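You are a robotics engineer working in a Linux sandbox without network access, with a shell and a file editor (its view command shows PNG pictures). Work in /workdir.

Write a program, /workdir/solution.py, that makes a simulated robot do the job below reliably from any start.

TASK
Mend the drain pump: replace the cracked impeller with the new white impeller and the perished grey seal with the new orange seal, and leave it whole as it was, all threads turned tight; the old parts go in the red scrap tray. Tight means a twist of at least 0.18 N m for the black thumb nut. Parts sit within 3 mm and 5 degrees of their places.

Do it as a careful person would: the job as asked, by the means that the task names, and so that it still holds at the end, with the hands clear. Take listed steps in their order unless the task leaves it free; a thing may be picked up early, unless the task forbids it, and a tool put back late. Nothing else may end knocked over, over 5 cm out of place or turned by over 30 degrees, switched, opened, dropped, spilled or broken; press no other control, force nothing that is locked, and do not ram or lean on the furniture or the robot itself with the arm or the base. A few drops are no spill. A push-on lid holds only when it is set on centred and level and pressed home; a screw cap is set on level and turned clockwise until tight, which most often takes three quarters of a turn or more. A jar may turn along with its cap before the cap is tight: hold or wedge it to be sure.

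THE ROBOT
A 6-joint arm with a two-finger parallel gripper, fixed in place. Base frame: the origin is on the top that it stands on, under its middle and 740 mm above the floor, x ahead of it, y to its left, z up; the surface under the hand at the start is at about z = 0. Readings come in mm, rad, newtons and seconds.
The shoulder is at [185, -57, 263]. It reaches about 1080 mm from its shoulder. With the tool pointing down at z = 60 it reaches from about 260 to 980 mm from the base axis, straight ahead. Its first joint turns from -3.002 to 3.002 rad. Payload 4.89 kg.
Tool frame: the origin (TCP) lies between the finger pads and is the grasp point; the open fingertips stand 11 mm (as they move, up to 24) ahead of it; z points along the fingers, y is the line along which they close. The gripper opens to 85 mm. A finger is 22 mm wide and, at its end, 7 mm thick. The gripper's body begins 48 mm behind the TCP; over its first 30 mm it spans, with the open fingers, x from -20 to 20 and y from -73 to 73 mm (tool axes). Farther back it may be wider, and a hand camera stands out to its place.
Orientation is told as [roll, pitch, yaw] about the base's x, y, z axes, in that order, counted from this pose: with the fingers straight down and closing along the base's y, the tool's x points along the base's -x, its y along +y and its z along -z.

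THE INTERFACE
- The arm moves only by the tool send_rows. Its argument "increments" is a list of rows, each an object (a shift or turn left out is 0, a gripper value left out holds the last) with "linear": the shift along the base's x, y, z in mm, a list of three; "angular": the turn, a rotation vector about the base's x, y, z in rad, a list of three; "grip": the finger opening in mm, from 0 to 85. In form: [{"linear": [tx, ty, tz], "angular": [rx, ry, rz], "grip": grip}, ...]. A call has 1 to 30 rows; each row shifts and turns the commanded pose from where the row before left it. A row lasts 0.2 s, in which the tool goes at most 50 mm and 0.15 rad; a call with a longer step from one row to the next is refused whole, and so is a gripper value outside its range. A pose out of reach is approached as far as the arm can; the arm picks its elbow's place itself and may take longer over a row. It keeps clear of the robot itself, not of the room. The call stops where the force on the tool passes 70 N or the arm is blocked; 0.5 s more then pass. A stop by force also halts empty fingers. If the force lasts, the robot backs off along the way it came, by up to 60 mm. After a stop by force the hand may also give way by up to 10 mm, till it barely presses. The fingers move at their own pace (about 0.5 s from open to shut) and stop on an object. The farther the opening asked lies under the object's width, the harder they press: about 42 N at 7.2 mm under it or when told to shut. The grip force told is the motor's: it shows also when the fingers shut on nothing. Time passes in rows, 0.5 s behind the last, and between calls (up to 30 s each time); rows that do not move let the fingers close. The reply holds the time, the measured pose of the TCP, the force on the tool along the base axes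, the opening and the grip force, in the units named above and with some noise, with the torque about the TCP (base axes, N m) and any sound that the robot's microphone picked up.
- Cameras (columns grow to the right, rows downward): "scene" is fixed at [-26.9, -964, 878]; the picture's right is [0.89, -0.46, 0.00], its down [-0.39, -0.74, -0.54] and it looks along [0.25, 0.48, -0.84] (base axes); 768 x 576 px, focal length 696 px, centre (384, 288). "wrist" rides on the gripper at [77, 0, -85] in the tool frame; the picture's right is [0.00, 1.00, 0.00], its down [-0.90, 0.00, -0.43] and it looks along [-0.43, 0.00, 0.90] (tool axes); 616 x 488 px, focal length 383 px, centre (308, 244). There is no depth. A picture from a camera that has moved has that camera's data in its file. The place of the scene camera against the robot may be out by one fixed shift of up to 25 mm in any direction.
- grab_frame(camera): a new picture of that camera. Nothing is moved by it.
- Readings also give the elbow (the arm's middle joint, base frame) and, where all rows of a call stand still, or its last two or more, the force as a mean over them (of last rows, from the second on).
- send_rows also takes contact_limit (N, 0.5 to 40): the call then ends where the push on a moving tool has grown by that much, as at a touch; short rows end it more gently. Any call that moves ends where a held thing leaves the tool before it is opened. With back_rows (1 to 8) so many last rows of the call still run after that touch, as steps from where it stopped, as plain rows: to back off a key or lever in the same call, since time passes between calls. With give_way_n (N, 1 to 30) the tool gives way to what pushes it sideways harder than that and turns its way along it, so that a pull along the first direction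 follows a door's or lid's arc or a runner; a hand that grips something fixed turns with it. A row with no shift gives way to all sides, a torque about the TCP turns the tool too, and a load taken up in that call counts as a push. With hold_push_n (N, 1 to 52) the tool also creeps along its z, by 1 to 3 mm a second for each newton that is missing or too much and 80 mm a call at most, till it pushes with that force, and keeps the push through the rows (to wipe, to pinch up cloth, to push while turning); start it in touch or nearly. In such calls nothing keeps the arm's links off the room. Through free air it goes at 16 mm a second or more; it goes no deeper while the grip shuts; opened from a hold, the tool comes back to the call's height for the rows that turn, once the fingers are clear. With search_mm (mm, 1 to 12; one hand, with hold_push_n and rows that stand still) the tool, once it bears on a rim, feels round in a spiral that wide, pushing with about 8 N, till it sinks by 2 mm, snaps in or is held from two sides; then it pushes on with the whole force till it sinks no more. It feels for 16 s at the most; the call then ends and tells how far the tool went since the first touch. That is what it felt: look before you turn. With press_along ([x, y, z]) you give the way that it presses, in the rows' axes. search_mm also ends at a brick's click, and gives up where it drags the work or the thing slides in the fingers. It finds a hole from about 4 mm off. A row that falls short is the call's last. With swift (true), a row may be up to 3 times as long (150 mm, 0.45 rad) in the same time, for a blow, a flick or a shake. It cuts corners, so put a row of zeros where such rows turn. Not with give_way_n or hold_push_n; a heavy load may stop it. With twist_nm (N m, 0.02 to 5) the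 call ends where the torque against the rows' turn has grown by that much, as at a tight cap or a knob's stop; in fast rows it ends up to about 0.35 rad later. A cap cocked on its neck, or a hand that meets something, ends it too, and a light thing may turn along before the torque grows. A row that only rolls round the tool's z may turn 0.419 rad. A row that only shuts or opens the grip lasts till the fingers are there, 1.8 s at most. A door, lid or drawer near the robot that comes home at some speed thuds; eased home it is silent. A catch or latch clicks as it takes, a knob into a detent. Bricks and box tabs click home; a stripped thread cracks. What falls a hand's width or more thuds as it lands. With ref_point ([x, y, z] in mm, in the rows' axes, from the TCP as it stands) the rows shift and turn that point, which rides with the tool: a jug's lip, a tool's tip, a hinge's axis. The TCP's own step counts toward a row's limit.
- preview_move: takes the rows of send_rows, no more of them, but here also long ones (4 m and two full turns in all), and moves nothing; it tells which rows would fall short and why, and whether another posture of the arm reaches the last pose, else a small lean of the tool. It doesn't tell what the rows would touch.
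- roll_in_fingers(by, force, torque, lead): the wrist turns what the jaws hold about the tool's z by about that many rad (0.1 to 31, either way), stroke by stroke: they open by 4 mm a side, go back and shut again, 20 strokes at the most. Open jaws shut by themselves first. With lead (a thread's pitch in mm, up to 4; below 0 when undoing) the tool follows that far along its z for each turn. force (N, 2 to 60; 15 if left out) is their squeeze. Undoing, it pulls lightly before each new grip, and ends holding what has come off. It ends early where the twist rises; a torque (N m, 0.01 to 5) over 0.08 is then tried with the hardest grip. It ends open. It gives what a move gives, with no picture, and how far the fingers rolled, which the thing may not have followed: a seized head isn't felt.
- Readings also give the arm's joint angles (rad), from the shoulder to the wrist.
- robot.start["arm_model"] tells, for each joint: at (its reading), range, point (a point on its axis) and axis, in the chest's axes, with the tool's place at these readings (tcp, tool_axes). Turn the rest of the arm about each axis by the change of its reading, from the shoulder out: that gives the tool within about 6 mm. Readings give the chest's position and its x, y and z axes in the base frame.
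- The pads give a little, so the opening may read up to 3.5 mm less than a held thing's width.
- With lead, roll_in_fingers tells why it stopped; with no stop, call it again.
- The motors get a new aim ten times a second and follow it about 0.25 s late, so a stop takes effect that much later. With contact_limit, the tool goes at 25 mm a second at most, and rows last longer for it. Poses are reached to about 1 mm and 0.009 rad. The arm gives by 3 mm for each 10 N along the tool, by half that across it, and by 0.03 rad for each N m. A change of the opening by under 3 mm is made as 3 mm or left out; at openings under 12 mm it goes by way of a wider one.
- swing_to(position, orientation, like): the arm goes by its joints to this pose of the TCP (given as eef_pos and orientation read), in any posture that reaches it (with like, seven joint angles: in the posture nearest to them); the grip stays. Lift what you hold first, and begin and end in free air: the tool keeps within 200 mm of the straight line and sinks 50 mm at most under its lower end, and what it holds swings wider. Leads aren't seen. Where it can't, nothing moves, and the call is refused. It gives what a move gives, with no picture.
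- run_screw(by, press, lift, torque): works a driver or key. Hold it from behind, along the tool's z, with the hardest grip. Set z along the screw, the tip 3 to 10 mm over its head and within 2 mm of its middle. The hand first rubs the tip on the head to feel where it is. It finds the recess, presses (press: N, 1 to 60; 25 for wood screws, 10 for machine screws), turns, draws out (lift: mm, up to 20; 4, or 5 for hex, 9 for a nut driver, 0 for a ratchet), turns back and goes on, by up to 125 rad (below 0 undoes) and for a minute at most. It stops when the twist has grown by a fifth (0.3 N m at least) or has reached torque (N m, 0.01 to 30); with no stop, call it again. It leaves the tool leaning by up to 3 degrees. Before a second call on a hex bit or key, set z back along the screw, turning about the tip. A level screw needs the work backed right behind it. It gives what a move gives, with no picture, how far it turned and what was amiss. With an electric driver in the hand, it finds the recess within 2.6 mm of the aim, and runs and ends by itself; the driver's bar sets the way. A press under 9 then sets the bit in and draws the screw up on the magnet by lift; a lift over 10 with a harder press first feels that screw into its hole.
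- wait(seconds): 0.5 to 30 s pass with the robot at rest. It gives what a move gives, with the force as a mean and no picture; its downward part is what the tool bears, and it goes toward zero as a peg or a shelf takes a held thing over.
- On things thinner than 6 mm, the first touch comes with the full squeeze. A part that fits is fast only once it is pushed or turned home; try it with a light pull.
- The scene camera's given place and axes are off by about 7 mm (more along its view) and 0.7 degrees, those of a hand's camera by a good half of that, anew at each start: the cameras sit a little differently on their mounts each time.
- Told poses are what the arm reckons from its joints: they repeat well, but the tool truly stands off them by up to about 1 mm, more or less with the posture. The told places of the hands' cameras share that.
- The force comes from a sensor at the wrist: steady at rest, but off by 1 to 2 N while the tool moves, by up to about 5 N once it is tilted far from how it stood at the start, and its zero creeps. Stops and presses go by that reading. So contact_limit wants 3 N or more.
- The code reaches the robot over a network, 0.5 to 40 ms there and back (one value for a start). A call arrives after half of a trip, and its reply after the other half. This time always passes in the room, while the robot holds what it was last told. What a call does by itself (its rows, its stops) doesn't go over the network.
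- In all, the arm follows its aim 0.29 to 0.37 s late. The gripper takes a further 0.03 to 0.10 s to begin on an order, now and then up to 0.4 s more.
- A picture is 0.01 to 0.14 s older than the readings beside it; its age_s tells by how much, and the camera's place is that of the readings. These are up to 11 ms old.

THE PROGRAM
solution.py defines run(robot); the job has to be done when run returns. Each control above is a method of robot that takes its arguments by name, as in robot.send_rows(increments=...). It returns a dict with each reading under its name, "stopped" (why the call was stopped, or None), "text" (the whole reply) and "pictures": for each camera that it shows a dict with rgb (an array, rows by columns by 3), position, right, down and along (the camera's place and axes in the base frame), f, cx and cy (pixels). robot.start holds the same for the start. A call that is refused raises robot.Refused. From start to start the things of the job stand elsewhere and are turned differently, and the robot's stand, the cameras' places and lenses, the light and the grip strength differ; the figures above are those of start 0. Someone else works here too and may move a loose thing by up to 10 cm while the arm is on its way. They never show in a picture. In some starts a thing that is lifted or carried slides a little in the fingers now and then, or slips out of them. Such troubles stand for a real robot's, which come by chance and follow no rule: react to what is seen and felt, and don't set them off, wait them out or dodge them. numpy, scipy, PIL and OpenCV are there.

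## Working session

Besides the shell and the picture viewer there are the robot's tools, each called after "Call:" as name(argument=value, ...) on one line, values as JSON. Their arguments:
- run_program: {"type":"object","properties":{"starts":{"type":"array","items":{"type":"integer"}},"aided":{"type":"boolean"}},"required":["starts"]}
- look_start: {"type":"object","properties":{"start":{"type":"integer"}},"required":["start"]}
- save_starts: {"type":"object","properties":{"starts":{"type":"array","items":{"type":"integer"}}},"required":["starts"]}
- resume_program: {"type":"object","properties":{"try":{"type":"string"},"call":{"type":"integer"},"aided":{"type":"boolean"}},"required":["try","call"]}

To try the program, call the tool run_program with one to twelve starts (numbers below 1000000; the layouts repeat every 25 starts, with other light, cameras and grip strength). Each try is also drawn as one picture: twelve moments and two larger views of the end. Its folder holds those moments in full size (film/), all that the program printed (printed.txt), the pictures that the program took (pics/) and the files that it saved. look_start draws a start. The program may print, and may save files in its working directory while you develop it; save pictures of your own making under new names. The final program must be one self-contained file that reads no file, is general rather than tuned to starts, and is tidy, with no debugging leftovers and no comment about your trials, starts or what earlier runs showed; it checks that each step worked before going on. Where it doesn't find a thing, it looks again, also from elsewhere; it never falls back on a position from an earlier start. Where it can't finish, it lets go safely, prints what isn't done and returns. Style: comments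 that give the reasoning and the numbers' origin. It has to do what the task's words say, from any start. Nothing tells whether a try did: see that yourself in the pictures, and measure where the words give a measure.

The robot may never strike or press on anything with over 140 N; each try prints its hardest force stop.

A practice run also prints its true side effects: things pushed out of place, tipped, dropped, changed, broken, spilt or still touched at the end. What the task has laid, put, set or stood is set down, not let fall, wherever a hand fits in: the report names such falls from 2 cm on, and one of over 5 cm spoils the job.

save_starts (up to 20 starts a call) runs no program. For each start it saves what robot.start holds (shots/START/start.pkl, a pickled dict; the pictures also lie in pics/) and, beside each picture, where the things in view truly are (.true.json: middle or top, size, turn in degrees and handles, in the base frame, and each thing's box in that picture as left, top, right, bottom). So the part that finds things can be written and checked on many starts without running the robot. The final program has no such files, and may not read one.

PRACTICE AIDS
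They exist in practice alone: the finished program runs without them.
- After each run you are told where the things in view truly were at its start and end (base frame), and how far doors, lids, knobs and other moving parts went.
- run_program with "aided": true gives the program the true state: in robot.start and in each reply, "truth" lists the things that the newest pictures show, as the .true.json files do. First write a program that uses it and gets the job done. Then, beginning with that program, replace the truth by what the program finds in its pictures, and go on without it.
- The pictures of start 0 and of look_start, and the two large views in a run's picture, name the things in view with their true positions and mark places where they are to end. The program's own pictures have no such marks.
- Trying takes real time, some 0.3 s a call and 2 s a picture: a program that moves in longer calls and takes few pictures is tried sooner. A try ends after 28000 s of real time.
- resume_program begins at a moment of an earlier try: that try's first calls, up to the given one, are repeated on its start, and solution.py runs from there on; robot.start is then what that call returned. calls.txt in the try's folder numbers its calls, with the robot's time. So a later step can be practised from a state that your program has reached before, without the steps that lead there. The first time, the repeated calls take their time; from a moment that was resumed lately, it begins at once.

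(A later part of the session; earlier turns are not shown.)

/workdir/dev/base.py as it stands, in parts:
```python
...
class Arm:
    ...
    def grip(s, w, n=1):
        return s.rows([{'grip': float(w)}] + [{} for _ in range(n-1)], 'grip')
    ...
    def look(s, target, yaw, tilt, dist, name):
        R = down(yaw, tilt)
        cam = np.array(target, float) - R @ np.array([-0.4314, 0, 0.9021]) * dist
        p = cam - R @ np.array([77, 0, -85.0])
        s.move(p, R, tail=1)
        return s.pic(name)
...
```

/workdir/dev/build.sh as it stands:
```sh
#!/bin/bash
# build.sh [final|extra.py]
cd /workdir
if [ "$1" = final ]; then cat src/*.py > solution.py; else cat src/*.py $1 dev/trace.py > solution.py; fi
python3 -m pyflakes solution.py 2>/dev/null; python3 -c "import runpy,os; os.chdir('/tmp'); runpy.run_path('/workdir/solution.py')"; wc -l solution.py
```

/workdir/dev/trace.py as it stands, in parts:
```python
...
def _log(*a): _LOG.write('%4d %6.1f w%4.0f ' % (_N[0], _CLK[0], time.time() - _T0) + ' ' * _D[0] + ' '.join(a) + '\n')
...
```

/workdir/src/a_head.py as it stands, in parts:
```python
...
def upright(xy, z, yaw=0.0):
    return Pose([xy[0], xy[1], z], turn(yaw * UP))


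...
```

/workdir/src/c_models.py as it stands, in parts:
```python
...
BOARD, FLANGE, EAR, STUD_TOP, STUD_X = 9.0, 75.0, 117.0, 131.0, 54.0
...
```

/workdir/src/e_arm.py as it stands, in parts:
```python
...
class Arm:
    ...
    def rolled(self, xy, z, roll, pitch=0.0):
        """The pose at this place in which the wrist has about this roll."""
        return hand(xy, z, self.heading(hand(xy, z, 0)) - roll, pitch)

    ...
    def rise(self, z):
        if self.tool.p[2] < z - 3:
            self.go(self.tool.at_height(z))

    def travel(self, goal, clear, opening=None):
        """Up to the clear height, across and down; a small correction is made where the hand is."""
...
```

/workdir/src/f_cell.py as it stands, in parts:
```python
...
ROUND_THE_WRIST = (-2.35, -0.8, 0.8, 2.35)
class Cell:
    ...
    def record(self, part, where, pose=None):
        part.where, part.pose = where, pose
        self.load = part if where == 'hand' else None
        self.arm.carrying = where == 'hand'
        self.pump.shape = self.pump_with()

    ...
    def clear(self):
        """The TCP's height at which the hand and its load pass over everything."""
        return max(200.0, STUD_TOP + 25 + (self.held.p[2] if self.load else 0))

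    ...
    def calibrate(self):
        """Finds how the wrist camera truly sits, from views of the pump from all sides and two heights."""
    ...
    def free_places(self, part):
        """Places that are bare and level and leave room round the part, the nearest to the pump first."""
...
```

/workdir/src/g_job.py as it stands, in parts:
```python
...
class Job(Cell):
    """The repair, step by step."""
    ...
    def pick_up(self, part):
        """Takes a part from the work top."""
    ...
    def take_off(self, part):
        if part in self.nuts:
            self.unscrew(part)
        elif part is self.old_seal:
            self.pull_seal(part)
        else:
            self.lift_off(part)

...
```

```bash
cd /workdir; cat src/f_cell.py
```

```text
class Unfinished(Exception):
    """The job can't go on."""


class Grasp:
    """How a part is held: the fingertips this high over its origin and this far beside its axis."""

    def __init__(self, tip, opening, width, aside=0.0, yaws=np.arange(12) * PI / 6):
        self.tip, self.opening, self.width, self.aside, self.yaws = tip, opening, width, aside, yaws

    def poses(self, pose, pitch=0.0):
        for yaw in pose.yaw + np.asarray(self.yaws):
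            # A pitched fingertip, 22 mm wide, keeps its lower corner at the same height.
            tips = hand(pose.p, pose.p[2] + self.tip + 11 * abs(math.sin(pitch)), yaw, pitch)
            yield tips * Pose([0, self.aside, -tip_ahead(self.width)])


class Thing(Part):
    """One thing of the job. where is 'pump', 'hand', 'ground' or 'tray'."""

    def __init__(self, name, kind, top, grasp=None, seat=None, where='ground'):
        super().__init__(name, *kind)
        self.top, self.grasp, self.seat, self.where = top, grasp, seat, where
        self.pose = None
        # The share of its edges that it must show; a large thing meets few by chance.
        self.enough = 0.45 if self.radius > 60 else 0.6


def nut(name, x):
    return Thing(name, (NUT, is_dark, (25, 25), 15), 18, Grasp(6, 38, 26.3), Pose([x, 0, EAR]), 'pump')


def impeller(name, colour, where):
    """Held by its hub, the fingertips just over the vanes."""
    grasp = Grasp(14.5, 28, 14.8, yaws=np.arange(4) * PI / 2)
    return Thing(name, (IMPELLER, colour, (34, 34), 6, PI / 2), 24.7, grasp, Pose([0, 0, IMPELLER_SEAT]), where)


def seal(name, colour, where):
    """Held by its wall, as it squashes when held across."""
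    return Thing(name, (SEAL, colour, (54, 54), 10), 12, Grasp(5.8, 17, 6.7, 24.3), Pose([0, 0, FLANGE]), where)


SEEN = 0.55  # share of its edges that a thing shows where it is; elsewhere it stays under 0.45
ROUND_THE_WRIST = (-2.35, -0.8, 0.8, 2.35)


class Cell:
    """Keeps track of where everything is, and finds what isn't where it was."""

    def __init__(self, robot):
        self.robot, self.arm = robot, Arm(robot)
        self.fault, self.gains = np.zeros(6), None
        self.ground = None
        self.load, self.held = None, None  # what the hand carries, and its pose in the tool's frame
        self.pump = Thing('pump', (MOTOR, is_blue, (170, 120), 23, 2 * PI), 145)
        self.tray = Thing('scrap tray', (TRAY, is_red, (150, 120), 25, PI), 28)
        self.nuts = [nut('first thumb nut', STUD_X), nut('second thumb nut', -STUD_X)]
        self.chamber = Thing('chamber', (CHAMBER, is_grey, (100, 60), 40, 2 * PI), 70,
                             Grasp(54, 45, 30.7, yaws=(PI / 2, -PI / 2)), Pose([0, 0, FLANGE]), 'pump')
        self.old_impeller = impeller('cracked impeller', is_stained, 'pump')
        self.new_impeller = impeller('new impeller', is_pale, 'ground')
        self.old_seal = seal('perished seal', is_dark, 'pump')
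        self.new_seal = seal('new seal', is_orange, 'ground')
        self.parts = self.nuts + [self.chamber, self.old_impeller, self.new_impeller, self.old_seal, self.new_seal]
        self.pump.shape = self.pump_with()

    def pump_with(self, but=None):
        shape = MOTOR
        for part in self.parts:
            covered = self.chamber.where == 'pump' and part not in self.nuts + [self.chamber]
            if part.where == 'pump' and part is not but and not covered:
                shape = shape.plus(part.shape, part.seat)
        return shape

    def record(self, part, where, pose=None):
        part.where, part.pose = where, pose
        self.load = part if where == 'hand' else None
        self.arm.carrying = where == 'hand'
        self.pump.shape = self.pump_with()

    def seat(self, part):
        return self.pump.pose * part.seat

    def clear(self):
        """The TCP's height at which the hand and its load pass over everything."""
        return max(200.0, STUD_TOP + 25 + (self.held.p[2] if self.load else 0))

    def look(self):
        picture = self.robot.grab_frame(camera='wrist')['pictures']['wrist']
        if self.gains is None:
            self.gains = white_balance(picture['rgb'])
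        view = View(picture, self.arm.tool, self.arm.opening, self.fault, self.gains)
        if self.load:
            self.check_load(view)
            view.blockers = view.blockers.plus(self.load.shape, view.tool * self.held, False)
        return view

    def check_load(self, view):
        """Finds how the load sits in the fingers now."""
        near, shape = view.from_tool(), self.load.shape
        twist = 0.02 if self.load.period else 0  # a round thing's turn can't be seen
        held, share = fit([near], shape, self.held, (1, 0.5, 0, 0, 0, twist), reaches=(3, 2, 2, 1.5))
        if share < 0.6 or np.linalg.norm(held.p - self.held.p) > 1.2:
            # Between two pads a thing can slide along them and swing about the line of closing.
            pivot = Pose([0, 0, tip_ahead(self.arm.opening) - 4])
            tries = [slide(near, shape, pivot.moved([0, 0, down, 0, swing, 0]) * pivot.inverse() * self.held, 7)
                     for down in (-3, 0, 3, 6, 9) for swing in np.arange(-4, 5) * 0.1]
            for _, guess in sorted(tries, key=lambda t: -t[0])[:4]:
                other, better = fit([near], shape, guess, (2, 1, 2, 0.02, 0.05, twist), reaches=(6, 4, 3, 2, 2, 1.5))
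                if better > share + 0.03:
                    held, share = other, better
        if self.arm.opening < self.load.grasp.width - 3.5:
            raise Dropped('the fingers are empty')
        if share > 0.4:
            self.held = held

    def from_above(self, xy, height):
        """Pictures straight down on a place, with the hand on each side of the camera in turn."""
        out = np.asarray(xy)[:2] - self.arm.hub
        xy = self.arm.hub + unit(out) * np.clip(np.linalg.norm(out), 430, 720)
        pitch = math.acos(self.arm.mount.R[2, 2])
        for roll in sorted(ROUND_THE_WRIST, reverse=self.arm.roll > 0):
            eye = self.arm.rolled(xy, height, roll, pitch)
            self.arm.travel(eye * Pose(-self.arm.mount.p), max(self.clear(), 330), None if self.load else 85)
            yield self.look()

    def places(self):
        """Where the pump may stand: by the fixed camera, else anywhere in front of the robot."""
        picture = self.robot.grab_frame(camera='scene')['pictures']['scene']
        yield from board_guesses(View(picture, gains=white_balance(picture['rgb'])), self.arm.hub)
        for bearing in (0, -0.7, -1.4, 0.7, 1.4):
            yield self.arm.hub + 560 * np.array([math.cos(bearing), math.sin(bearing)])

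    def find_pump(self):
        for place in self.places():
            for view in self.from_above(place, 580):
                ground = Ground([view], place)
                found = sightings([view], self.pump, ground.chart, ground.room > 0, lambda xy: 0.0)
                if found and found[0][0] > SEEN:
                    self.pump.pose = found[0][1]
                    return
        raise Unfinished('the pump is nowhere to be seen')

    def calibrate(self):
        """Finds how the wrist camera truly sits, from views of the pump from all sides and two heights."""
        for _ in range(3):
            self.find_pump()
            high = list(self.from_above(self.pump.pose.p, 580))
            views = list(high)
            for roll in sorted(ROUND_THE_WRIST, reverse=self.arm.roll > 0):
                self.arm.travel(self.arm.rolled(self.pump.pose.p, 235 + 20 * math.copysign(1, abs(roll) - 1.5), roll), 200)
                views.append(self.look())
            # Its place is told to about 4 mm and 0.4 degrees.
            shape, trust, matches = self.pump.shape, np.array([6, 6, 6, 0.015, 0.015, 0.015]), []
            for view in views:
                points, pixels, normals = view.outline(shape, slide(view, shape, self.pump.pose, 20, (-0.03, 0, 0.03))[1])
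                matches.append((view, points, pixels, normals, np.ones(len(points))))
            pose, fault = solve(matches, self.pump.pose, (20, 20, 0, 0, 0, 0.1), self.fault, trust)
            for view in views:
                view.fault = fault
            pose, _ = fit(views, shape, pose, trust=trust, reaches=(6, 5, 4, 3, 3, 2, 2, 1.5))
            # All views must agree: the pump may have been moved between two of them.
            if min(agreement(view, shape, pose) for view in views) > SEEN:
                self.pump.pose, self.fault = pose, views[0].fault
                self.ground = Ground(high, pose.p)
                for thing in (self.tray, self.new_seal, self.new_impeller):
                    if not self.spot(thing, high):
                        self.search(thing)
                return
        raise Unfinished("the wrist camera's pictures of the pump don't agree")

    def spot(self, thing, views):
        """Looks for a thing all over these views, save where others are known to be."""
        chart = self.ground.chart
        allowed = self.ground.room > 0
        for other in [self.pump, self.tray] + self.parts:
            if other is not thing and other.where == 'ground' and other.pose is not None:
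                allowed = allowed & (chart.away(other.pose.p) > 0.5 * other.size[1])
        height = (lambda xy: 0.0) if thing is self.pump else self.ground.height
        found = sightings(views, thing, chart, allowed, height)
        if found and found[0][0] > thing.enough:
            thing.pose = found[0][1]
            return True
        return False

    def search(self, thing):
        """Looks from above: round where the thing was, round the pump, then at both sides of it."""
        middle = self.pump.pose.p[:2]
        out = unit(middle - self.arm.hub) * 200
        stations = [(middle, 580), (middle + out, 450), (middle - out, 450)]
        if thing.pose is not None:
            stations.insert(0, (thing.pose.p, 450))
        for place, height in stations:
            for view in self.from_above(place, height):
                if self.spot(thing, [view]):
                    return
        raise Unfinished(f'the {thing.name} is nowhere to be seen')

    def follow(self, thing, view):
        """Corrects a thing's pose by a view. Tells whether it is still near where it was."""
        pose, share = fit([view], thing.shape, thing.pose)
        if share < 0.7:
            turns = np.array([0, -4, 4]) / thing.radius if thing.period else (0.0,)
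            other, better = fit([view], thing.shape, slide(view, thing.shape, thing.pose, 12, turns)[1])
            if better > share:
                pose, share = other, better
        if share > thing.enough:
            thing.pose = pose
        return share > thing.enough

    def line_up(self, thing, goal, opening=None):
        """Brings the hand to goal(), which depends on where the thing is, till a picture confirms it."""
        for _ in range(8):
            self.arm.travel(goal(), self.clear(), opening)
            view = self.look()
            if self.follow(thing, view):
                off = self.arm.tool.inverse() * goal()
                if np.linalg.norm(off.p) < 6 and np.linalg.norm(rotvec(off.R)) < 0.1:
                    return view
            elif not self.spot(thing, [view]):
                self.search(thing)
        raise Mishap(f"the {thing.name} can't be seen well from close by")

    def obstacles(self, but):
        """Everything that stands about, as discs: middle, radius and the height of the top."""
        discs = [(self.pump.pose([x, 0, 0]), 75, 23) for x in (-35, 35)]
        discs += [(self.pump.pose([x, y, 0]), 32, self.pump.top) for x, y in ((-40, 0), (40, 0), (0, 10), (0, -30))]
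        discs += [(self.tray.pose([x, y, 0]), 42, 37) for x in (-42, 0, 42) for y in (-27, 27)]
        for part in self.parts:
            if part.where == 'ground' and part is not but:
                discs.append((part.pose.p, 68 if part is self.chamber else part.radius + 2, part.pose.p[2] + part.top))
        return discs

    def elbow_room(self, tool, opening, part):
        """The least gap, in mm, that the hand leaves to other things at this pose."""
        # Discs round the lowest points of the fingers, their links, the gripper's body and the camera.
        discs = [([90, 0, -65], 38)]
        for side in (-1, 1):
            discs += [([0, side * (opening / 2 + 4), 24], 12), ([0, side * (opening / 2 + 10), 5], 16), ([0, side * 48, -25], 26)]
        gaps = []
        for point, radius in discs:
            point = tool(point)
            gaps.append(self.ground.chart.at(self.ground.room, point) + 0.3 * point[2] - radius)
            gaps += [math.hypot(*(point - middle)[:2]) - radius - other
                     for middle, other, top in self.obstacles(part) if point[2] < top + 8]
        return min(gaps)

    def best(self, tools, opening, part, fits=lambda tool: True):
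        """Of these poses the one with enough room that needs the least turning, if one is in reach."""
        def cost(tool):
            return 0.5 * abs(self.arm.roll_at(tool) - self.arm.roll) - min(25, self.elbow_room(tool, opening, part))

        for tool in sorted((t for t in tools if abs(self.arm.roll_at(t)) < ROLL and fits(t)), key=cost):
            if self.arm.reaches(tool, self.clear()):
                return tool
        return None

    def free_places(self, part):
        """Places that are bare and level and leave room round the part, the nearest to the pump first."""
        chart, need = self.ground.chart, 75 if part is self.chamber else 30
        gap = np.minimum(self.ground.bare - need, self.ground.room - 90)
        for middle, radius, _ in self.obstacles(part):
            gap = np.minimum(gap, chart.away(middle) - radius - need - 25)
        reach = chart.away(self.arm.hub)
        cost = chart.away(self.pump.pose.p) + 10 * np.maximum(0, -gap) + 1e4 * ((reach < 340) | (reach > 800))
        return [upright(xy, self.ground.height(xy)) for xy in chart.peaks(-cost, -1e4, 40, 30)]
```

```bash
cd /workdir; cat src/g_job.py; cat dev/trace.py; cat dev/lib.py; cat dev/brief.sh
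```

```text
STROKE = 2 * ROLL  # what the wrist turns in one go
LEAD = 1.0  # the studs' pitch, mm
TIGHT = 0.24  # N m: a third over the 0.18 asked for, and under half of what makes the pads slip


class Job(Cell):
    """The repair, step by step."""

    # Taking and setting down

    def over_pump(self, poses, across=False):
        """Of these poses the one whose fingers stay clear of the studs, with the least wrist roll."""
        def cost(tool):
            off_line = abs(math.sin(tool.yaw - self.pump.pose.yaw - across * PI / 2))
            return 10 * off_line + abs(self.arm.roll_at(tool)) + 100 * (abs(self.arm.roll_at(tool)) > 3)
        return min(poses, key=cost)

    def close_on(self, part, tool, pose):
        """From just over a part: down, shut, and check by the width that it is held."""
        arm = self.arm
        if arm.lower(tool):
            raise Mishap(f'the fingers met something beside the {part.name}')
        arm.grip(0, 1)
        if abs(arm.opening - part.grasp.width) > 2.5:
            arm.grip(part.grasp.opening)
            raise Mishap(f'the fingers missed the {part.name}')
        self.take(part, pose)

    def take(self, part, pose):
        self.held = self.arm.tool.inverse() * pose
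        self.held.p[1] = -part.grasp.aside  # the pads centre it
        self.record(part, 'hand')
        self.look()

    def pick_up(self, part):
        """Takes a part from the work top."""
        def suits(tool):
            # The chamber goes on one way round only, and the wrist must be able to roll to that.
            there = self.seat(part) * part.pose.inverse() * tool
            return part is not self.chamber or abs(self.arm.roll_at(there)) < ROLL

        chosen = {}

        def grasp():
            if not chosen or np.linalg.norm(chosen['at'] - part.pose.p) > 10:
                # Close to the robot the hand gets down only by leaning away from it.
                for lean in (0, 0.15, 0.3, 0.45):
                    tools = [t for pitch in {lean, -lean} for t in part.grasp.poses(part.pose, pitch)]
                    tool = self.best(tools, part.grasp.opening, part, suits)
                    if tool:
                        break
                else:
                    raise Unfinished(f'the {part.name} is out of reach')
                chosen.update(at=part.pose.p, tool=part.pose.inverse() * tool)
            return part.pose * chosen['tool']

        self.line_up(part, lambda: grasp().raised(part.top - part.grasp.tip + 25), part.grasp.opening)
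        self.close_on(part, grasp(), part.pose)

    def let_go(self, part, where, pose=None):
        arm = self.arm
        arm.ease()
        pose = pose or arm.tool * self.held
        self.record(part, where, pose)
        arm.grip(part.grasp.opening - 3)

    def set_down(self, part, place, where):
        """Lowers the load till it stands at this place, and opens."""
        arm = self.arm
        goal = place * self.held.inverse()
        if not (arm.lower(goal.raised(2.5), 3) or arm.feel(goal.p[2] - 12)) or arm.tool.p[2] > goal.p[2] + 4:
            raise Mishap(f"the {part.name} didn't come to rest where it should")
        self.let_go(part, where, place)
        arm.rise(self.clear())

    def park(self, part):
        """Sets the load down on a free place, to be fetched later."""
        arm = self.arm
        for place in self.free_places(part):
            # It should stay in reach if it ends up a little nearer to the robot.
            nearer = place.p[:2] + 25 * unit(arm.hub - place.p[:2])
            if arm.reaches(arm.rolled(nearer, place.p[2] + self.held.p[2], arm.roll / 2), self.clear()):
                tools = [place.moved([0, 0, 0, 0, 0, yaw]) * self.held.inverse() for yaw in np.arange(12) * PI / 6]
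                tool = self.best(tools, part.grasp.opening, part)
                if tool:
                    break
        else:
            raise Unfinished(f'there is no place in reach for the {part.name}')
        place = tool * self.held
        self.arm.travel(tool.raised(25), self.clear())
        self.look()
        self.set_down(part, place, 'ground')

    def scrap(self, part, along):
        """Lays the load in the tray, this far along it; the fingers open across the tray."""
        def place():
            turns = [upright((along, 0), TRAY_FLOOR, yaw) for yaw in np.arange(12) * PI / 6 - self.held.yaw]
            return min((self.tray.pose * t for t in turns), key=cost)

        def cost(pose):
            tool = pose * self.held.inverse()
            roll = abs(self.arm.roll_at(tool))
            return 30 * abs(math.sin(tool.yaw - self.tray.pose.yaw)) + roll + 100 * (roll > ROLL)

        self.line_up(self.tray, lambda: (place() * self.held.inverse()).raised(120))
        self.set_down(part, place(), 'tray')

    # Taking the pump apart

    def at_nut(self, nut, roll, risen=0.0):
        return self.arm.rolled(self.seat(nut).p, EAR + risen + nut.grasp.tip + tip_ahead(nut.grasp.width), roll)

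    def reach_nut(self, nut, roll, risen=0.0):
        self.line_up(self.pump, lambda: self.at_nut(nut, roll, risen + 30), nut.grasp.opening)
        if self.arm.lower(self.at_nut(nut, roll, risen)):
            raise Mishap(f'the fingers met something beside the {nut.name}')

    def regrip(self, nut, roll, risen, hard=False):
        """Opens, rolls the wrist back and takes the nut anew."""
        arm = self.arm
        if arm.opening < nut.grasp.width + 5:
            arm.grip(nut.grasp.opening - 3)
        if abs(arm.roll - roll) > 0.1:
            arm.spin_to(roll)
        arm.settle(self.at_nut(nut, roll, risen))
        arm.grip(0 if hard else nut.grasp.width - 2.3)
        if abs(arm.opening - nut.grasp.width) > 1.8:
            raise Mishap(f"the {nut.name} isn't between the fingers")

    def threaded(self):
        """A light pull on the nut in the fingers: tells whether its thread holds it."""
        arm = self.arm
        z = arm.tool.p[2]
        holds = arm.feel(z + 5, 4, 1.0)
        if holds:
            arm.ease()
        return holds

    def unscrew(self, nut):
        arm, risen = self.arm, 0.0
        self.reach_nut(nut, ROLL)
        for stroke in range(14):
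            self.regrip(nut, ROLL, risen, hard=stroke == 0)
            arm.spin(STROKE, LEAD)
            risen = min(THREAD, risen + LEAD * STROKE / (2 * PI))
            if risen == THREAD:
                pose = self.seat(nut).raised(THREAD - arm.tool.p[2])
                if not self.threaded():
                    arm.grip(0)
                    self.take(nut, pose.raised(arm.tool.p[2]))
                    return self.draw_off(nut)
        raise Mishap(f"the {nut.name} doesn't come off its stud")

    def draw_off(self, part):
        """Draws the load straight up, till it is clear of all that guided it."""
        arm = self.arm
        if arm.feel(arm.tool.p[2] + 25, 40, 2.5):
            arm.ease()
            raise Mishap(f"the {part.name} doesn't come away")

    def lift_off(self, part):
        """Takes the chamber or the impeller from its seat."""
        def grasp():
            return self.over_pump(part.grasp.poses(self.seat(part)), part is self.chamber)

        self.line_up(self.pump, lambda: grasp().raised(40), part.grasp.opening)
        self.close_on(part, grasp(), self.seat(part))
        self.draw_off(part)

    def pull_seal(self, seal):
        """Seated, the seal leaves no wall to take: it is first drawn up by its outside."""
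        arm = self.arm

        def across(z):
            return self.over_pump(hand(self.pump.pose.p, z, self.pump.pose.yaw + half) for half in (0, PI))

        for squeeze in (50, 48, 45, None):
            view = self.line_up(self.pump, lambda: across(145), 68)
            pose, share = max((fit([view], SEAL, self.seat(seal).raised(up), (1, 1, 2, 0.03, 0.03, 0))
                               for up in (0, 3, 6, 9)), key=lambda f: f[1])
            seal.seat = Pose([0, 0, pose.p[2]])
            if share > SEEN and pose.p[2] > FLANGE + 5.5:
                break
            if squeeze is None or arm.lower(across(FLANGE + 1.5 + tip_ahead(56))):
                raise Mishap(f"the {seal.name} doesn't come up")
            arm.grip(squeeze, 1)
            top = arm.tool.p[2] + FLANGE + 7.5 - pose.p[2]
            for _ in range(12):
                if arm.tool.p[2] > top - 0.5:
                    break
                arm.send([{'linear': [0, 0, min(2.5, top - arm.tool.p[2] + 0.3)]}, STILL, STILL])
            arm.ease()
            arm.grip(68)
        tool = self.over_pump(seal.grasp.poses(upright(pose.p, pose.p[2], self.pump.pose.yaw)))
        arm.go(tool.at_height(arm.tool.p[2]), seal.grasp.opening - 2)
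        self.close_on(seal, tool, pose)
        self.draw_off(seal)

    # Putting it together

    def insert(self, part, meets, rests, slack):
        """Lowers the load over its seat.

        Its origin is at the height meets where it could first catch, and within slack of rests when it is on.
        """
        arm = self.arm
        turns = np.arange(0, 2 * PI - 0.1, part.period or PI / 12)

        def goal(z):
            seats = (self.seat(part).at_height(z).moved([0, 0, 0, 0, 0, angle]) for angle in turns)
            return self.over_pump(seat * self.held.inverse() for seat in seats)

        def sunk():
            return (arm.tool * self.held).p[2] < rests + slack

        for attempt in range(4):
            self.line_up(self.pump, lambda: goal(meets + 14))
            if not arm.lower(goal(meets + 2), 3):
                arm.feel(goal(rests - 4).p[2], step=1.2)
            if not sunk() and attempt > 0:
                arm.send([STILL] * 5, hold_push_n=8, search_mm=3)
            if sunk():
                return
            arm.go(goal(meets + 14))
        raise Mishap(f"the {part.name} doesn't go onto its place")

    def press_home(self, part, opening):
        """Pushes a part home with the fingertips, and checks by their height that it went."""
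        arm = self.arm

        def goal(above):
            z = part.seat.p[2] + part.top + tip_ahead(opening) + above
            return self.over_pump(hand(self.pump.pose.p, z, self.pump.pose.yaw + half) for half in (0, PI))

        self.line_up(self.pump, lambda: goal(30), opening)
        if not arm.lower(goal(10), 4):
            arm.feel(goal(-3).p[2], 6)
        arm.press(47)
        proud = arm.tool.p[2] - goal(0).p[2]
        arm.go(goal(40))
        if abs(proud) > 2:
            raise Mishap(f"the {part.name} doesn't go home")

    def fit_seal(self, seal):
        self.insert(seal, 85, 83, 3)
        self.let_go(seal, 'pump')
        self.arm.rise(145)
        self.press_home(seal, 42)

    def fit_impeller(self, impeller):
        self.insert(impeller, 104, 89.5, 3)
        self.let_go(impeller, 'pump')
        self.arm.rise(165)
        self.press_home(impeller, 0)

    def fit_chamber(self, chamber):
        self.insert(chamber, 115, FLANGE, 3)
        self.arm.press(10)
        self.let_go(chamber, 'pump')

    def screw_on(self, nut):
        """Sets a nut on its stud and runs it down to just short of the chamber's ear."""
        arm, risen = self.arm, THREAD
        self.insert(nut, STUD_TOP, EAR + THREAD, 3)
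        self.let_go(nut, 'pump')
        for stroke in range(12):
            self.regrip(nut, -ROLL, risen)
            if risen == THREAD:
                arm.send([{'linear': [0, 0, -1]}])  # 3 N, for the thread to take
            free = arm.spin(-STROKE, LEAD, twist_nm=0.15)
            if risen == THREAD and not self.threaded():
                arm.feel(arm.tool.p[2] - 8)
                continue
            risen -= LEAD * STROKE / (2 * PI)
            if risen < 1 or not free:
                return arm.grip(nut.grasp.opening)
        raise Mishap(f"the {nut.name}'s thread doesn't take")

    def wrench(self, nut, twist, step):
        """Turns a nut on till it resists with this twist. Gives the turn made and the twist left on it."""
        arm, turned = self.arm, 0.0
        self.reach_nut(nut, -ROLL, -1)
        for _ in range(8):
            zero = arm.twist
            self.regrip(nut, -ROLL, -1, hard=True)
            arm.send([STILL] * 10)  # most of the twist that comes with the grip dies away in 2 s
            free = arm.spin(-30 * step, LEAD, step, twist_nm=twist + max(0, arm.twist - zero))
            turned, left = turned + arm.roll + ROLL, zero - arm.twist
            arm.grip(nut.grasp.opening)
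            if not free:
                return turned, left
        raise Mishap(f"the {nut.name} turns on and on")

    def tighten(self):
        """Turn about, as one nut alone would lever the chamber up, till neither turns any further."""
        for nut in self.nuts:
            self.wrench(nut, 0.15, 0.15)
        firm = 0
        for visit in range(10):
            # The pads roll by up to 0.3 rad over the knurls of a nut that stands still.
            turned, twist = self.wrench(self.nuts[visit % 2], TIGHT + 0.05, 0.04)
            firm = firm + 1 if turned < 0.4 and twist > TIGHT else 0
            if firm == 2:
                return
        raise Mishap("the nuts don't come tight")

    # The plan

    def take_off(self, part):
        if part in self.nuts:
            self.unscrew(part)
        elif part is self.old_seal:
            self.pull_seal(part)
        else:
            self.lift_off(part)

    def put_aside(self, part):
        if part.where == 'pump':
            self.take_off(part)
        if part.where == 'hand':
            self.park(part)

    def discard(self, part):
        if part.where == 'pump':
            self.take_off(part)
        if part.where == 'ground':
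            self.pick_up(part)
        if part.where == 'hand':
            self.scrap(part, 28 if part is self.old_seal else -38)

    def put_on(self, part):
        if part.where != 'hand':
            self.pick_up(part)
        if part in self.nuts:
            self.screw_on(part)
        else:
            {self.new_seal: self.fit_seal, self.new_impeller: self.fit_impeller, self.chamber: self.fit_chamber}[part](part)

    def persist(self, step, *args):
        for _ in range(4):
            try:
                return step(*args)
            except Dropped as trouble:
                print(f'Trying again: {trouble}')
                part = self.load
                self.record(part, 'ground', upright(self.arm.tool.p, BOARD))
                self.search(part)
            except Mishap as trouble:
                print(f'Trying again: {trouble}')
                if not self.load:
                    self.arm.grip(min(85, self.arm.opening + 8))
                self.arm.rise(self.clear())
        raise Unfinished('gave up')

    def mend(self):
        self.calibrate()
        for part in self.nuts + [self.chamber]:
            self.persist(self.put_aside, part)
        for part in (self.old_impeller, self.old_seal):
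            self.persist(self.discard, part)
        for part in [self.new_seal, self.new_impeller, self.chamber] + self.nuts:
            self.persist(self.put_on, part)
        self.persist(self.tighten)
        self.arm.rise(300)


def run(robot):
    job = Job(robot)
    try:
        job.mend()
    except (Mishap, Unfinished) as trouble:
        print('Not done:', trouble)
        job.arm.rise(300)


# ---- development tracing (not part of the final program) ----
import functools, pickle, time, traceback, os
cv2.setNumThreads(1)
_T0 = time.time(); _LOG = open('log.txt', 'a', buffering=1); _D = [0]; _N = [0]; _TRUTH = {}; _CLK = [0.0]; _JOB = [None]
def _f(x):
    if isinstance(x, Pose): return '<%.1f %.1f %.1f y%.3f l%.3f>' % (*x.p, x.yaw, x.lean)
    if isinstance(x, Part): return x.name
    if isinstance(x, (float, np.floating)): return '%.2f' % x
    if isinstance(x, np.ndarray): return str(np.round(x, 2).tolist()) if x.size < 8 else 'arr'
    if isinstance(x, (tuple, list)): return '(' + ', '.join(_f(q) for q in x[:6]) + ')'
    if isinstance(x, (str, int, bool, np.bool_)) or x is None: return str(x)
    return type(x).__name__
def _log(*a): _LOG.write('%4d %6.1f w%4.0f ' % (_N[0], _CLK[0], time.time() - _T0) + ' ' * _D[0] + ' '.join(a) + '\n')
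def _wrap(owner, name, enter=True):
    fn = owner[name] if isinstance(owner, dict) else getattr(owner, name)
    @functools.wraps(fn)
    def w(*a, **k):
        args = ' '.join(_f(q) for q in a if not isinstance(q, (Cell, Arm)) and not callable(q) or isinstance(q, Pose))
        if enter: _log('>', name, args)
        _D[0] += enter
        try: r = fn(*a, **k)
        except Exception as e:
            _D[0] -= enter; _log('!', name, repr(e)); raise
        _D[0] -= enter
        if not enter: _log('=', name, args, '->', _f(r))
        elif r is not None: _log('<', name, _f(r))
        return r
    owner.__setitem__(name, w) if isinstance(owner, dict) else setattr(owner, name, w)
class _Spy:
    def __init__(self, robot): self._r = robot; self.start = robot.start; self.Refused = robot.Refused
    def __getattr__(self, name):
        def call(**k):
            r = getattr(self._r, name)(**k); _N[0] += 1; _CLK[0] = r.get('clock', _CLK[0])
            if name == 'grab_frame':
                j = _JOB[0]
                pickle.dump(dict(n=_N[0], camera=k['camera'], tool=(j.arm.tool.p, j.arm.tool.R), opening=j.arm.opening, fault=j.fault, gains=j.gains, truth=r.get('truth'), load=j.load and j.load.name, held=j.held and (j.held.p, j.held.R)), open('views.pkl', 'ab'))
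                _log('. picture', k['camera'])
            elif name == 'preview_move': _log('. preview', str(r.get('would fall short', 'ok'))[:150])
            else:
                extra = {q: v for q, v in r.items() if q not in ('stopped', 'text', 'clock', 'eef_pos', 'orientation', 'contact_force', 'mean force', 'torque', 'grip_width', 'grip_force', 'joint angles', 'elbow', 'chest position', 'chest axes', 'truth', 'pictures', "joints allow a turn about the tool's z of") and not q.startswith('stopped')}
                _log('.', '%dr' % len(k.get('increments', ())), str(r['eef_pos']), str(r['orientation']), 'F' + str(r.get('mean force', r['contact_force'])), 'Tz%.2f g%.1f/%.0f j%.2f' % (r['torque'][2], r['grip_width'], r['grip_force'], r['joint angles'][6]), (r['stopped'] or '')[8:60], str({q: v for q, v in k.items() if q != 'increments'} or ''), str(extra or '')[:300])
            seen = {}
            for t in r.get('truth') or []:
                seen.setdefault(t['name'], []).append((t.get('centre', t.get('top')), t.get('yaw'), t.get('tilt')))
            for q, v in seen.items():
                new = [x for x in v if x not in _TRUTH.get(q, [])]
                if new: _log('    TRUTH', q, str(new))
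                _TRUTH[q] = v if len(v) > 1 or 'nut' not in q else (v + [x for x in _TRUTH.get(q, []) if x not in v])[:2]
            return r
        return call
for _n, _v in list(vars(Job).items()):
    if callable(_v) and _n not in ('over_pump', 'at_nut', '__init__', 'mend', 'persist', 'take_off'): _wrap(Job, _n)
for _n in ('find_pump', 'calibrate', 'spot', 'search', 'follow', 'line_up', 'check_load', 'best', 'record'): _wrap(Cell, _n)
for _n in ('lower', 'feel', 'press', 'ease'): _wrap(Arm, _n)
_wrap(globals(), 'fit', False); _wrap(globals(), 'sightings', False)
_init = Cell.__init__
def _new(self, robot): _JOB[0] = self; _init(self, robot)
Cell.__init__ = _new
_run = run
def run(robot):
    try: _run(_Spy(robot))
    except Exception:
        _LOG.write(traceback.format_exc()); print(traceback.format_exc()[-600:])
    print('t %.0f wall %.0f cpu %.0f calls %d' % (_CLK[0], time.time() - _T0, time.process_time(), _N[0]))
import sys, pickle, glob, json, os
src = ''.join(open(f).read() for f in sorted(glob.glob('/workdir/src/[a-g]_*.py')))
exec(compile(src, 'src', 'exec'))
np.set_printoptions(precision=2, suppress=True, linewidth=200)
def load(path, fault=None):
    d = pickle.load(open(path if path.endswith('.pkl') else path + '.pkl', 'rb')); l = d['last']
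    tool = Pose(l['eef_pos'], Rotation.from_euler('xyz', l['orientation']).as_matrix() @ FLIP)
    v = View(d['pic'], tool, l['grip_width'], fault); v.name = path; v.truth = d['rep'].get('truth', l.get('truth')) or []
    v.truth = v.truth + [t for t in l.get('truth', []) if t['name'] not in [q['name'] for q in v.truth]]
    return v
def tpose(v, name, z=None):
    t = [t for t in v.truth if name in t['name']][0]
    c = t.get('centre', t.get('top'))
    return upright(c, t['foot_top_z'][0] if z is None else z, math.radians(t['yaw']))
def draw(v, items, sc=3, crop=True, gamma=0.6):
    im = cv2.resize((255 * (v.rgb / 255) ** gamma).astype(np.uint8)[:, :, ::-1], None, fx=sc, fy=sc, interpolation=cv2.INTER_CUBIC)
    allp = []
    for shape, pose in items:
        pts, px, n = v.outline(shape, pose)
        if not len(pts): continue
        off, st = v.nearest_edges(px, n, 2); allp.append(px)
        for p, o, s in zip(px, off, st):
            col = (0, 255, 0) if abs(o) < 1 and s > 0.7 * CLEAR_EDGE else (0, 0, 255)
            cv2.circle(im, tuple(np.round(((p + 0.5) * sc - 0.5) * 8).astype(int)), 10, col, -1, cv2.LINE_AA, 3)
    if crop and allp:
        a = np.vstack(allp); lo = np.maximum(a.min(0) - 12, 0) * sc; hi = (a.max(0) + 12) * sc
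        im = im[int(lo[1]):int(hi[1]), int(lo[0]):int(hi[0])]
    return im
def sheet(ims, cols, out='/tmp/m.png', maxw=1600):
    h = max(i.shape[0] for i in ims); w = max(i.shape[1] for i in ims)
    M = np.zeros(((len(ims) + cols - 1) // cols * h, cols * w, 3), np.uint8)
    for k, i in enumerate(ims): M[k // cols * h:k // cols * h + i.shape[0], k % cols * w:k % cols * w + i.shape[1]] = i
    if M.shape[1] > maxw: M = cv2.resize(M, None, fx=maxw / M.shape[1], fy=maxw / M.shape[1], interpolation=cv2.INTER_AREA)
    cv2.imwrite(out, M)
from PIL import Image
def run_views(run):
    f = open(f'/workdir/runs/{run}/views.pkl', 'rb'); out = {}
    while True:
        try: d = pickle.load(f)
        except EOFError: return out
        out[d['n']] = d
def rview(run, n, meta=None, fault=None):
    meta = meta or run_views(run); d = meta[n]
    ns = [k for k in sorted(meta) if meta[k].get('camera', 'scene' if k == 1 else 'wrist') == 'wrist']
    files = sorted(glob.glob(f'/workdir/runs/{run}/pics/*_wrist.png'), key=lambda f: int(os.path.basename(f).split('_')[0]))
    p = files[len(files) - len(ns) + ns.index(n)][:-4]
    pic = json.load(open(p + '.json')); pic['rgb'] = np.array(Image.open(p + '.png').convert('RGB'))
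    last = meta[max(meta)]
    v = View(pic, Pose(*d['tool']), d['opening'], last['fault'] if fault is None else fault, last['gains']); v.truth = d['truth'] or []; v.meta = d; v.name = p
    return v
#!/bin/bash
# brief.sh log from to : compact view
awk -v a=${2:-0} -v b=${3:-9999} '$1>=a && $1<=b' $1 | sed -E -e 's/^ *([0-9]+) +[0-9.]+ w *[0-9]+ /\1/' -e 's/\(View\) Shape //' -e 's/the force on the tool changed by as much.*/TOUCH/' -e 's/the torque grew.*/TWIST/' -e "s/\{'contact_limit'[^}]*\}//" -e 's/, /,/g' | grep -v -E '> (check_load|follow|record|lower|ease|best|feel)|< (lower False|follow True|line_up)|picture wrist' | cut -c1-${W:-170}
```

View /workdir/start0/pics/000_scene.png

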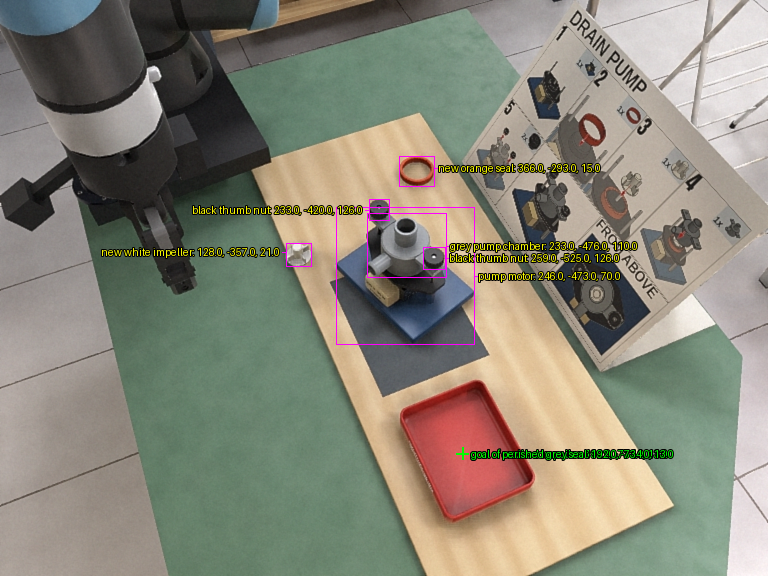

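```bash
cd /workdir; ls runs/019_start9 runs/019_start3 runs/017_start1; ls runs/019_start9/pics | head; cat runs/019_start9/printed.txt; cat runs/019_start3/printed.txt; cat shots/0/pics/*scene*.true.json | head -80; nproc; free -m; df -h /workdir
```

```text
runs/017_start1:
cal0.pkl
cal0.png
cal1.pkl
cal1.png
cal2.pkl
cal2.png
cal3.pkl
cal3.png
cal4.pkl
cal4.png
calls.txt
film.png
imp.pkl
imp.png
over.pkl
over.png
printed.txt
seal.pkl
seal.png
solution.py
tray.pkl
tray.png

runs/019_start3:
calls.txt
film.png
log.txt
printed.txt
solution.py
views.pkl

runs/019_start9:
calls.txt
film.png
log.txt
printed.txt
solution.py
views.pkl
Trying again: the part slipped from the fingers
Trying again: the part slipped from the fingers
Trying again: the second thumb nut can't be seen well from close by
Trying again: the second thumb nut can't be seen well from close by
Trying again: the second thumb nut can't be seen well from close by
Trying again: the second thumb nut can't be seen well from close by
Not done: gave up
t 833 wall 1413 cpu 29 calls 574
solution.py:517: RuntimeWarning: overflow encountered in multiply
  return (inner - outer) * self.cell
Trying again: the part slipped from the fingers
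Not done: the perished seal is nowhere to be seen
t 434 wall 786 cpu 29 calls 259
{"time_s": 0.0, "things": [{"name": "pump motor", "centre": [246.0, -473.0, 70.0], "size": [170.0, 120.0, 122.0], "yaw": -76.0, "tilt": 0, "foot_top_z": [9.0, 131.0], "box": [336, 207, 474, 344]}, {"name": "new orange seal", "centre": [366.0, -293.0, 15.0], "size": [56.0, 56.0, 12.0], "yaw": -47.0, "tilt": 0, "foot_top_z": [9.0, 21.0], "box": [399, 156, 434, 186]}, {"name": "grey pump chamber", "centre": [233.0, -476.0, 110.0], "size": [132.0, 93.0, 70.0], "yaw": -76.0, "tilt": 0, "foot_top_z": [75.0, 145.0], "box": [367, 213, 446, 277]}, {"name": "new white impeller", "centre": [128.0, -357.0, 21.0], "size": [38.0, 38.0, 24.0], "yaw": -79.0, "tilt": 0, "foot_top_z": [9.0, 34.0], "box": [286, 243, 311, 266]}, {"name": "black thumb nut", "centre": [233.0, -420.0, 126.0], "size": [27.0, 27.0, 18.0], "yaw": -76.0, "tilt": 0, "foot_top_z": [117.0, 135.0], "box": [369, 199, 389, 220]}, {"name": "black thumb nut", "centre": [259.0, -525.0, 126.0], "size": [27.0, 27.0, 18.0], "yaw": -76.0, "tilt": 0, "foot_top_z": [117.0, 135.0], "box": [423, 247, 445, 269]}, {"name": "tray", "top": [192.0, -734.0, 13.0], "size": [144.0, 114.0], "yaw": -94.0}]}2
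               total        used        free      shared  buff/cache   available
Mem:            3984         220        3853          13          68        3764
Swap:              0           0           0
Filesystem      Size  Used Avail Use% Mounted on
/dev/vda        252G  1.8G   80G   3% /ls: cannot access 'runs/019_start9/pics': No such file or directory
```

```bash
cd /workdir; cp -r src dev/src_019; cat > dev/e12.py <<'EOF'


def run(robot):
    """Data harness: drops every part somewhere and takes pictures of it."""
    job = Job(robot); arm = job.arm
    rng = np.random.default_rng(int(abs(robot.start['eef_pos'][0] * 10)) + int(robot.start['pictures']['scene']['rgb'].sum()) % 1000)
    job.calibrate()
    for part in job.nuts + [job.chamber, job.old_impeller, job.old_seal, job.new_seal, job.new_impeller]:
        try:
            job.take_off(part) if part.where == 'pump' else job.pick_up(part)
            arm.rise(job.clear())
            kind = rng.choice(['ground', 'ground', 'pump', 'tray'] if part not in job.nuts + [job.chamber] else ['ground', 'ground', 'near'] if part in job.nuts else ['ground'])
            if kind == 'ground': xy = job.free_places(part)[rng.integers(4)].p[:2]
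            elif kind == 'pump': xy = job.pump.pose.p[:2] + rng.normal(0, 25, 2)
            elif kind == 'near': xy = job.pump.pose([rng.uniform(-90, 90), rng.choice([-1, 1]) * rng.uniform(50, 90), 0])[:2]
            else: xy = job.tray.pose.p[:2] + rng.normal(0, 35, 2)
            pitch = rng.choice([0, 0.3, 0.6, 0.9])
            arm.travel(arm.rolled(xy, job.clear() + 10, rng.uniform(-2, 2), pitch), job.clear() + 10)
            job.record(part, 'ground', upright(xy, BOARD))
            arm.grip(85, 3)
            print('DROP', part.name, kind, pitch, np.round(xy), 'call', _N[0])
            _log('DROP', part.name, kind, str(pitch), str(xy))
            for roll in sorted(ROUND_THE_WRIST, reverse=arm.roll > 0):
                arm.travel(arm.rolled(xy, 235 + 20 * math.copysign(1, abs(roll) - 1.5), roll), 200)
                job.look()
        except (Mishap, Unfinished) as trouble:
            print('trouble', part.name, trouble)
            if job.load: job.record(job.load, 'ground', upright(arm.tool.p, BOARD))
            arm.grip(85); arm.rise(220)
EOF
dev/build.sh dev/e12.py
```

```text
1486 solution.py
```

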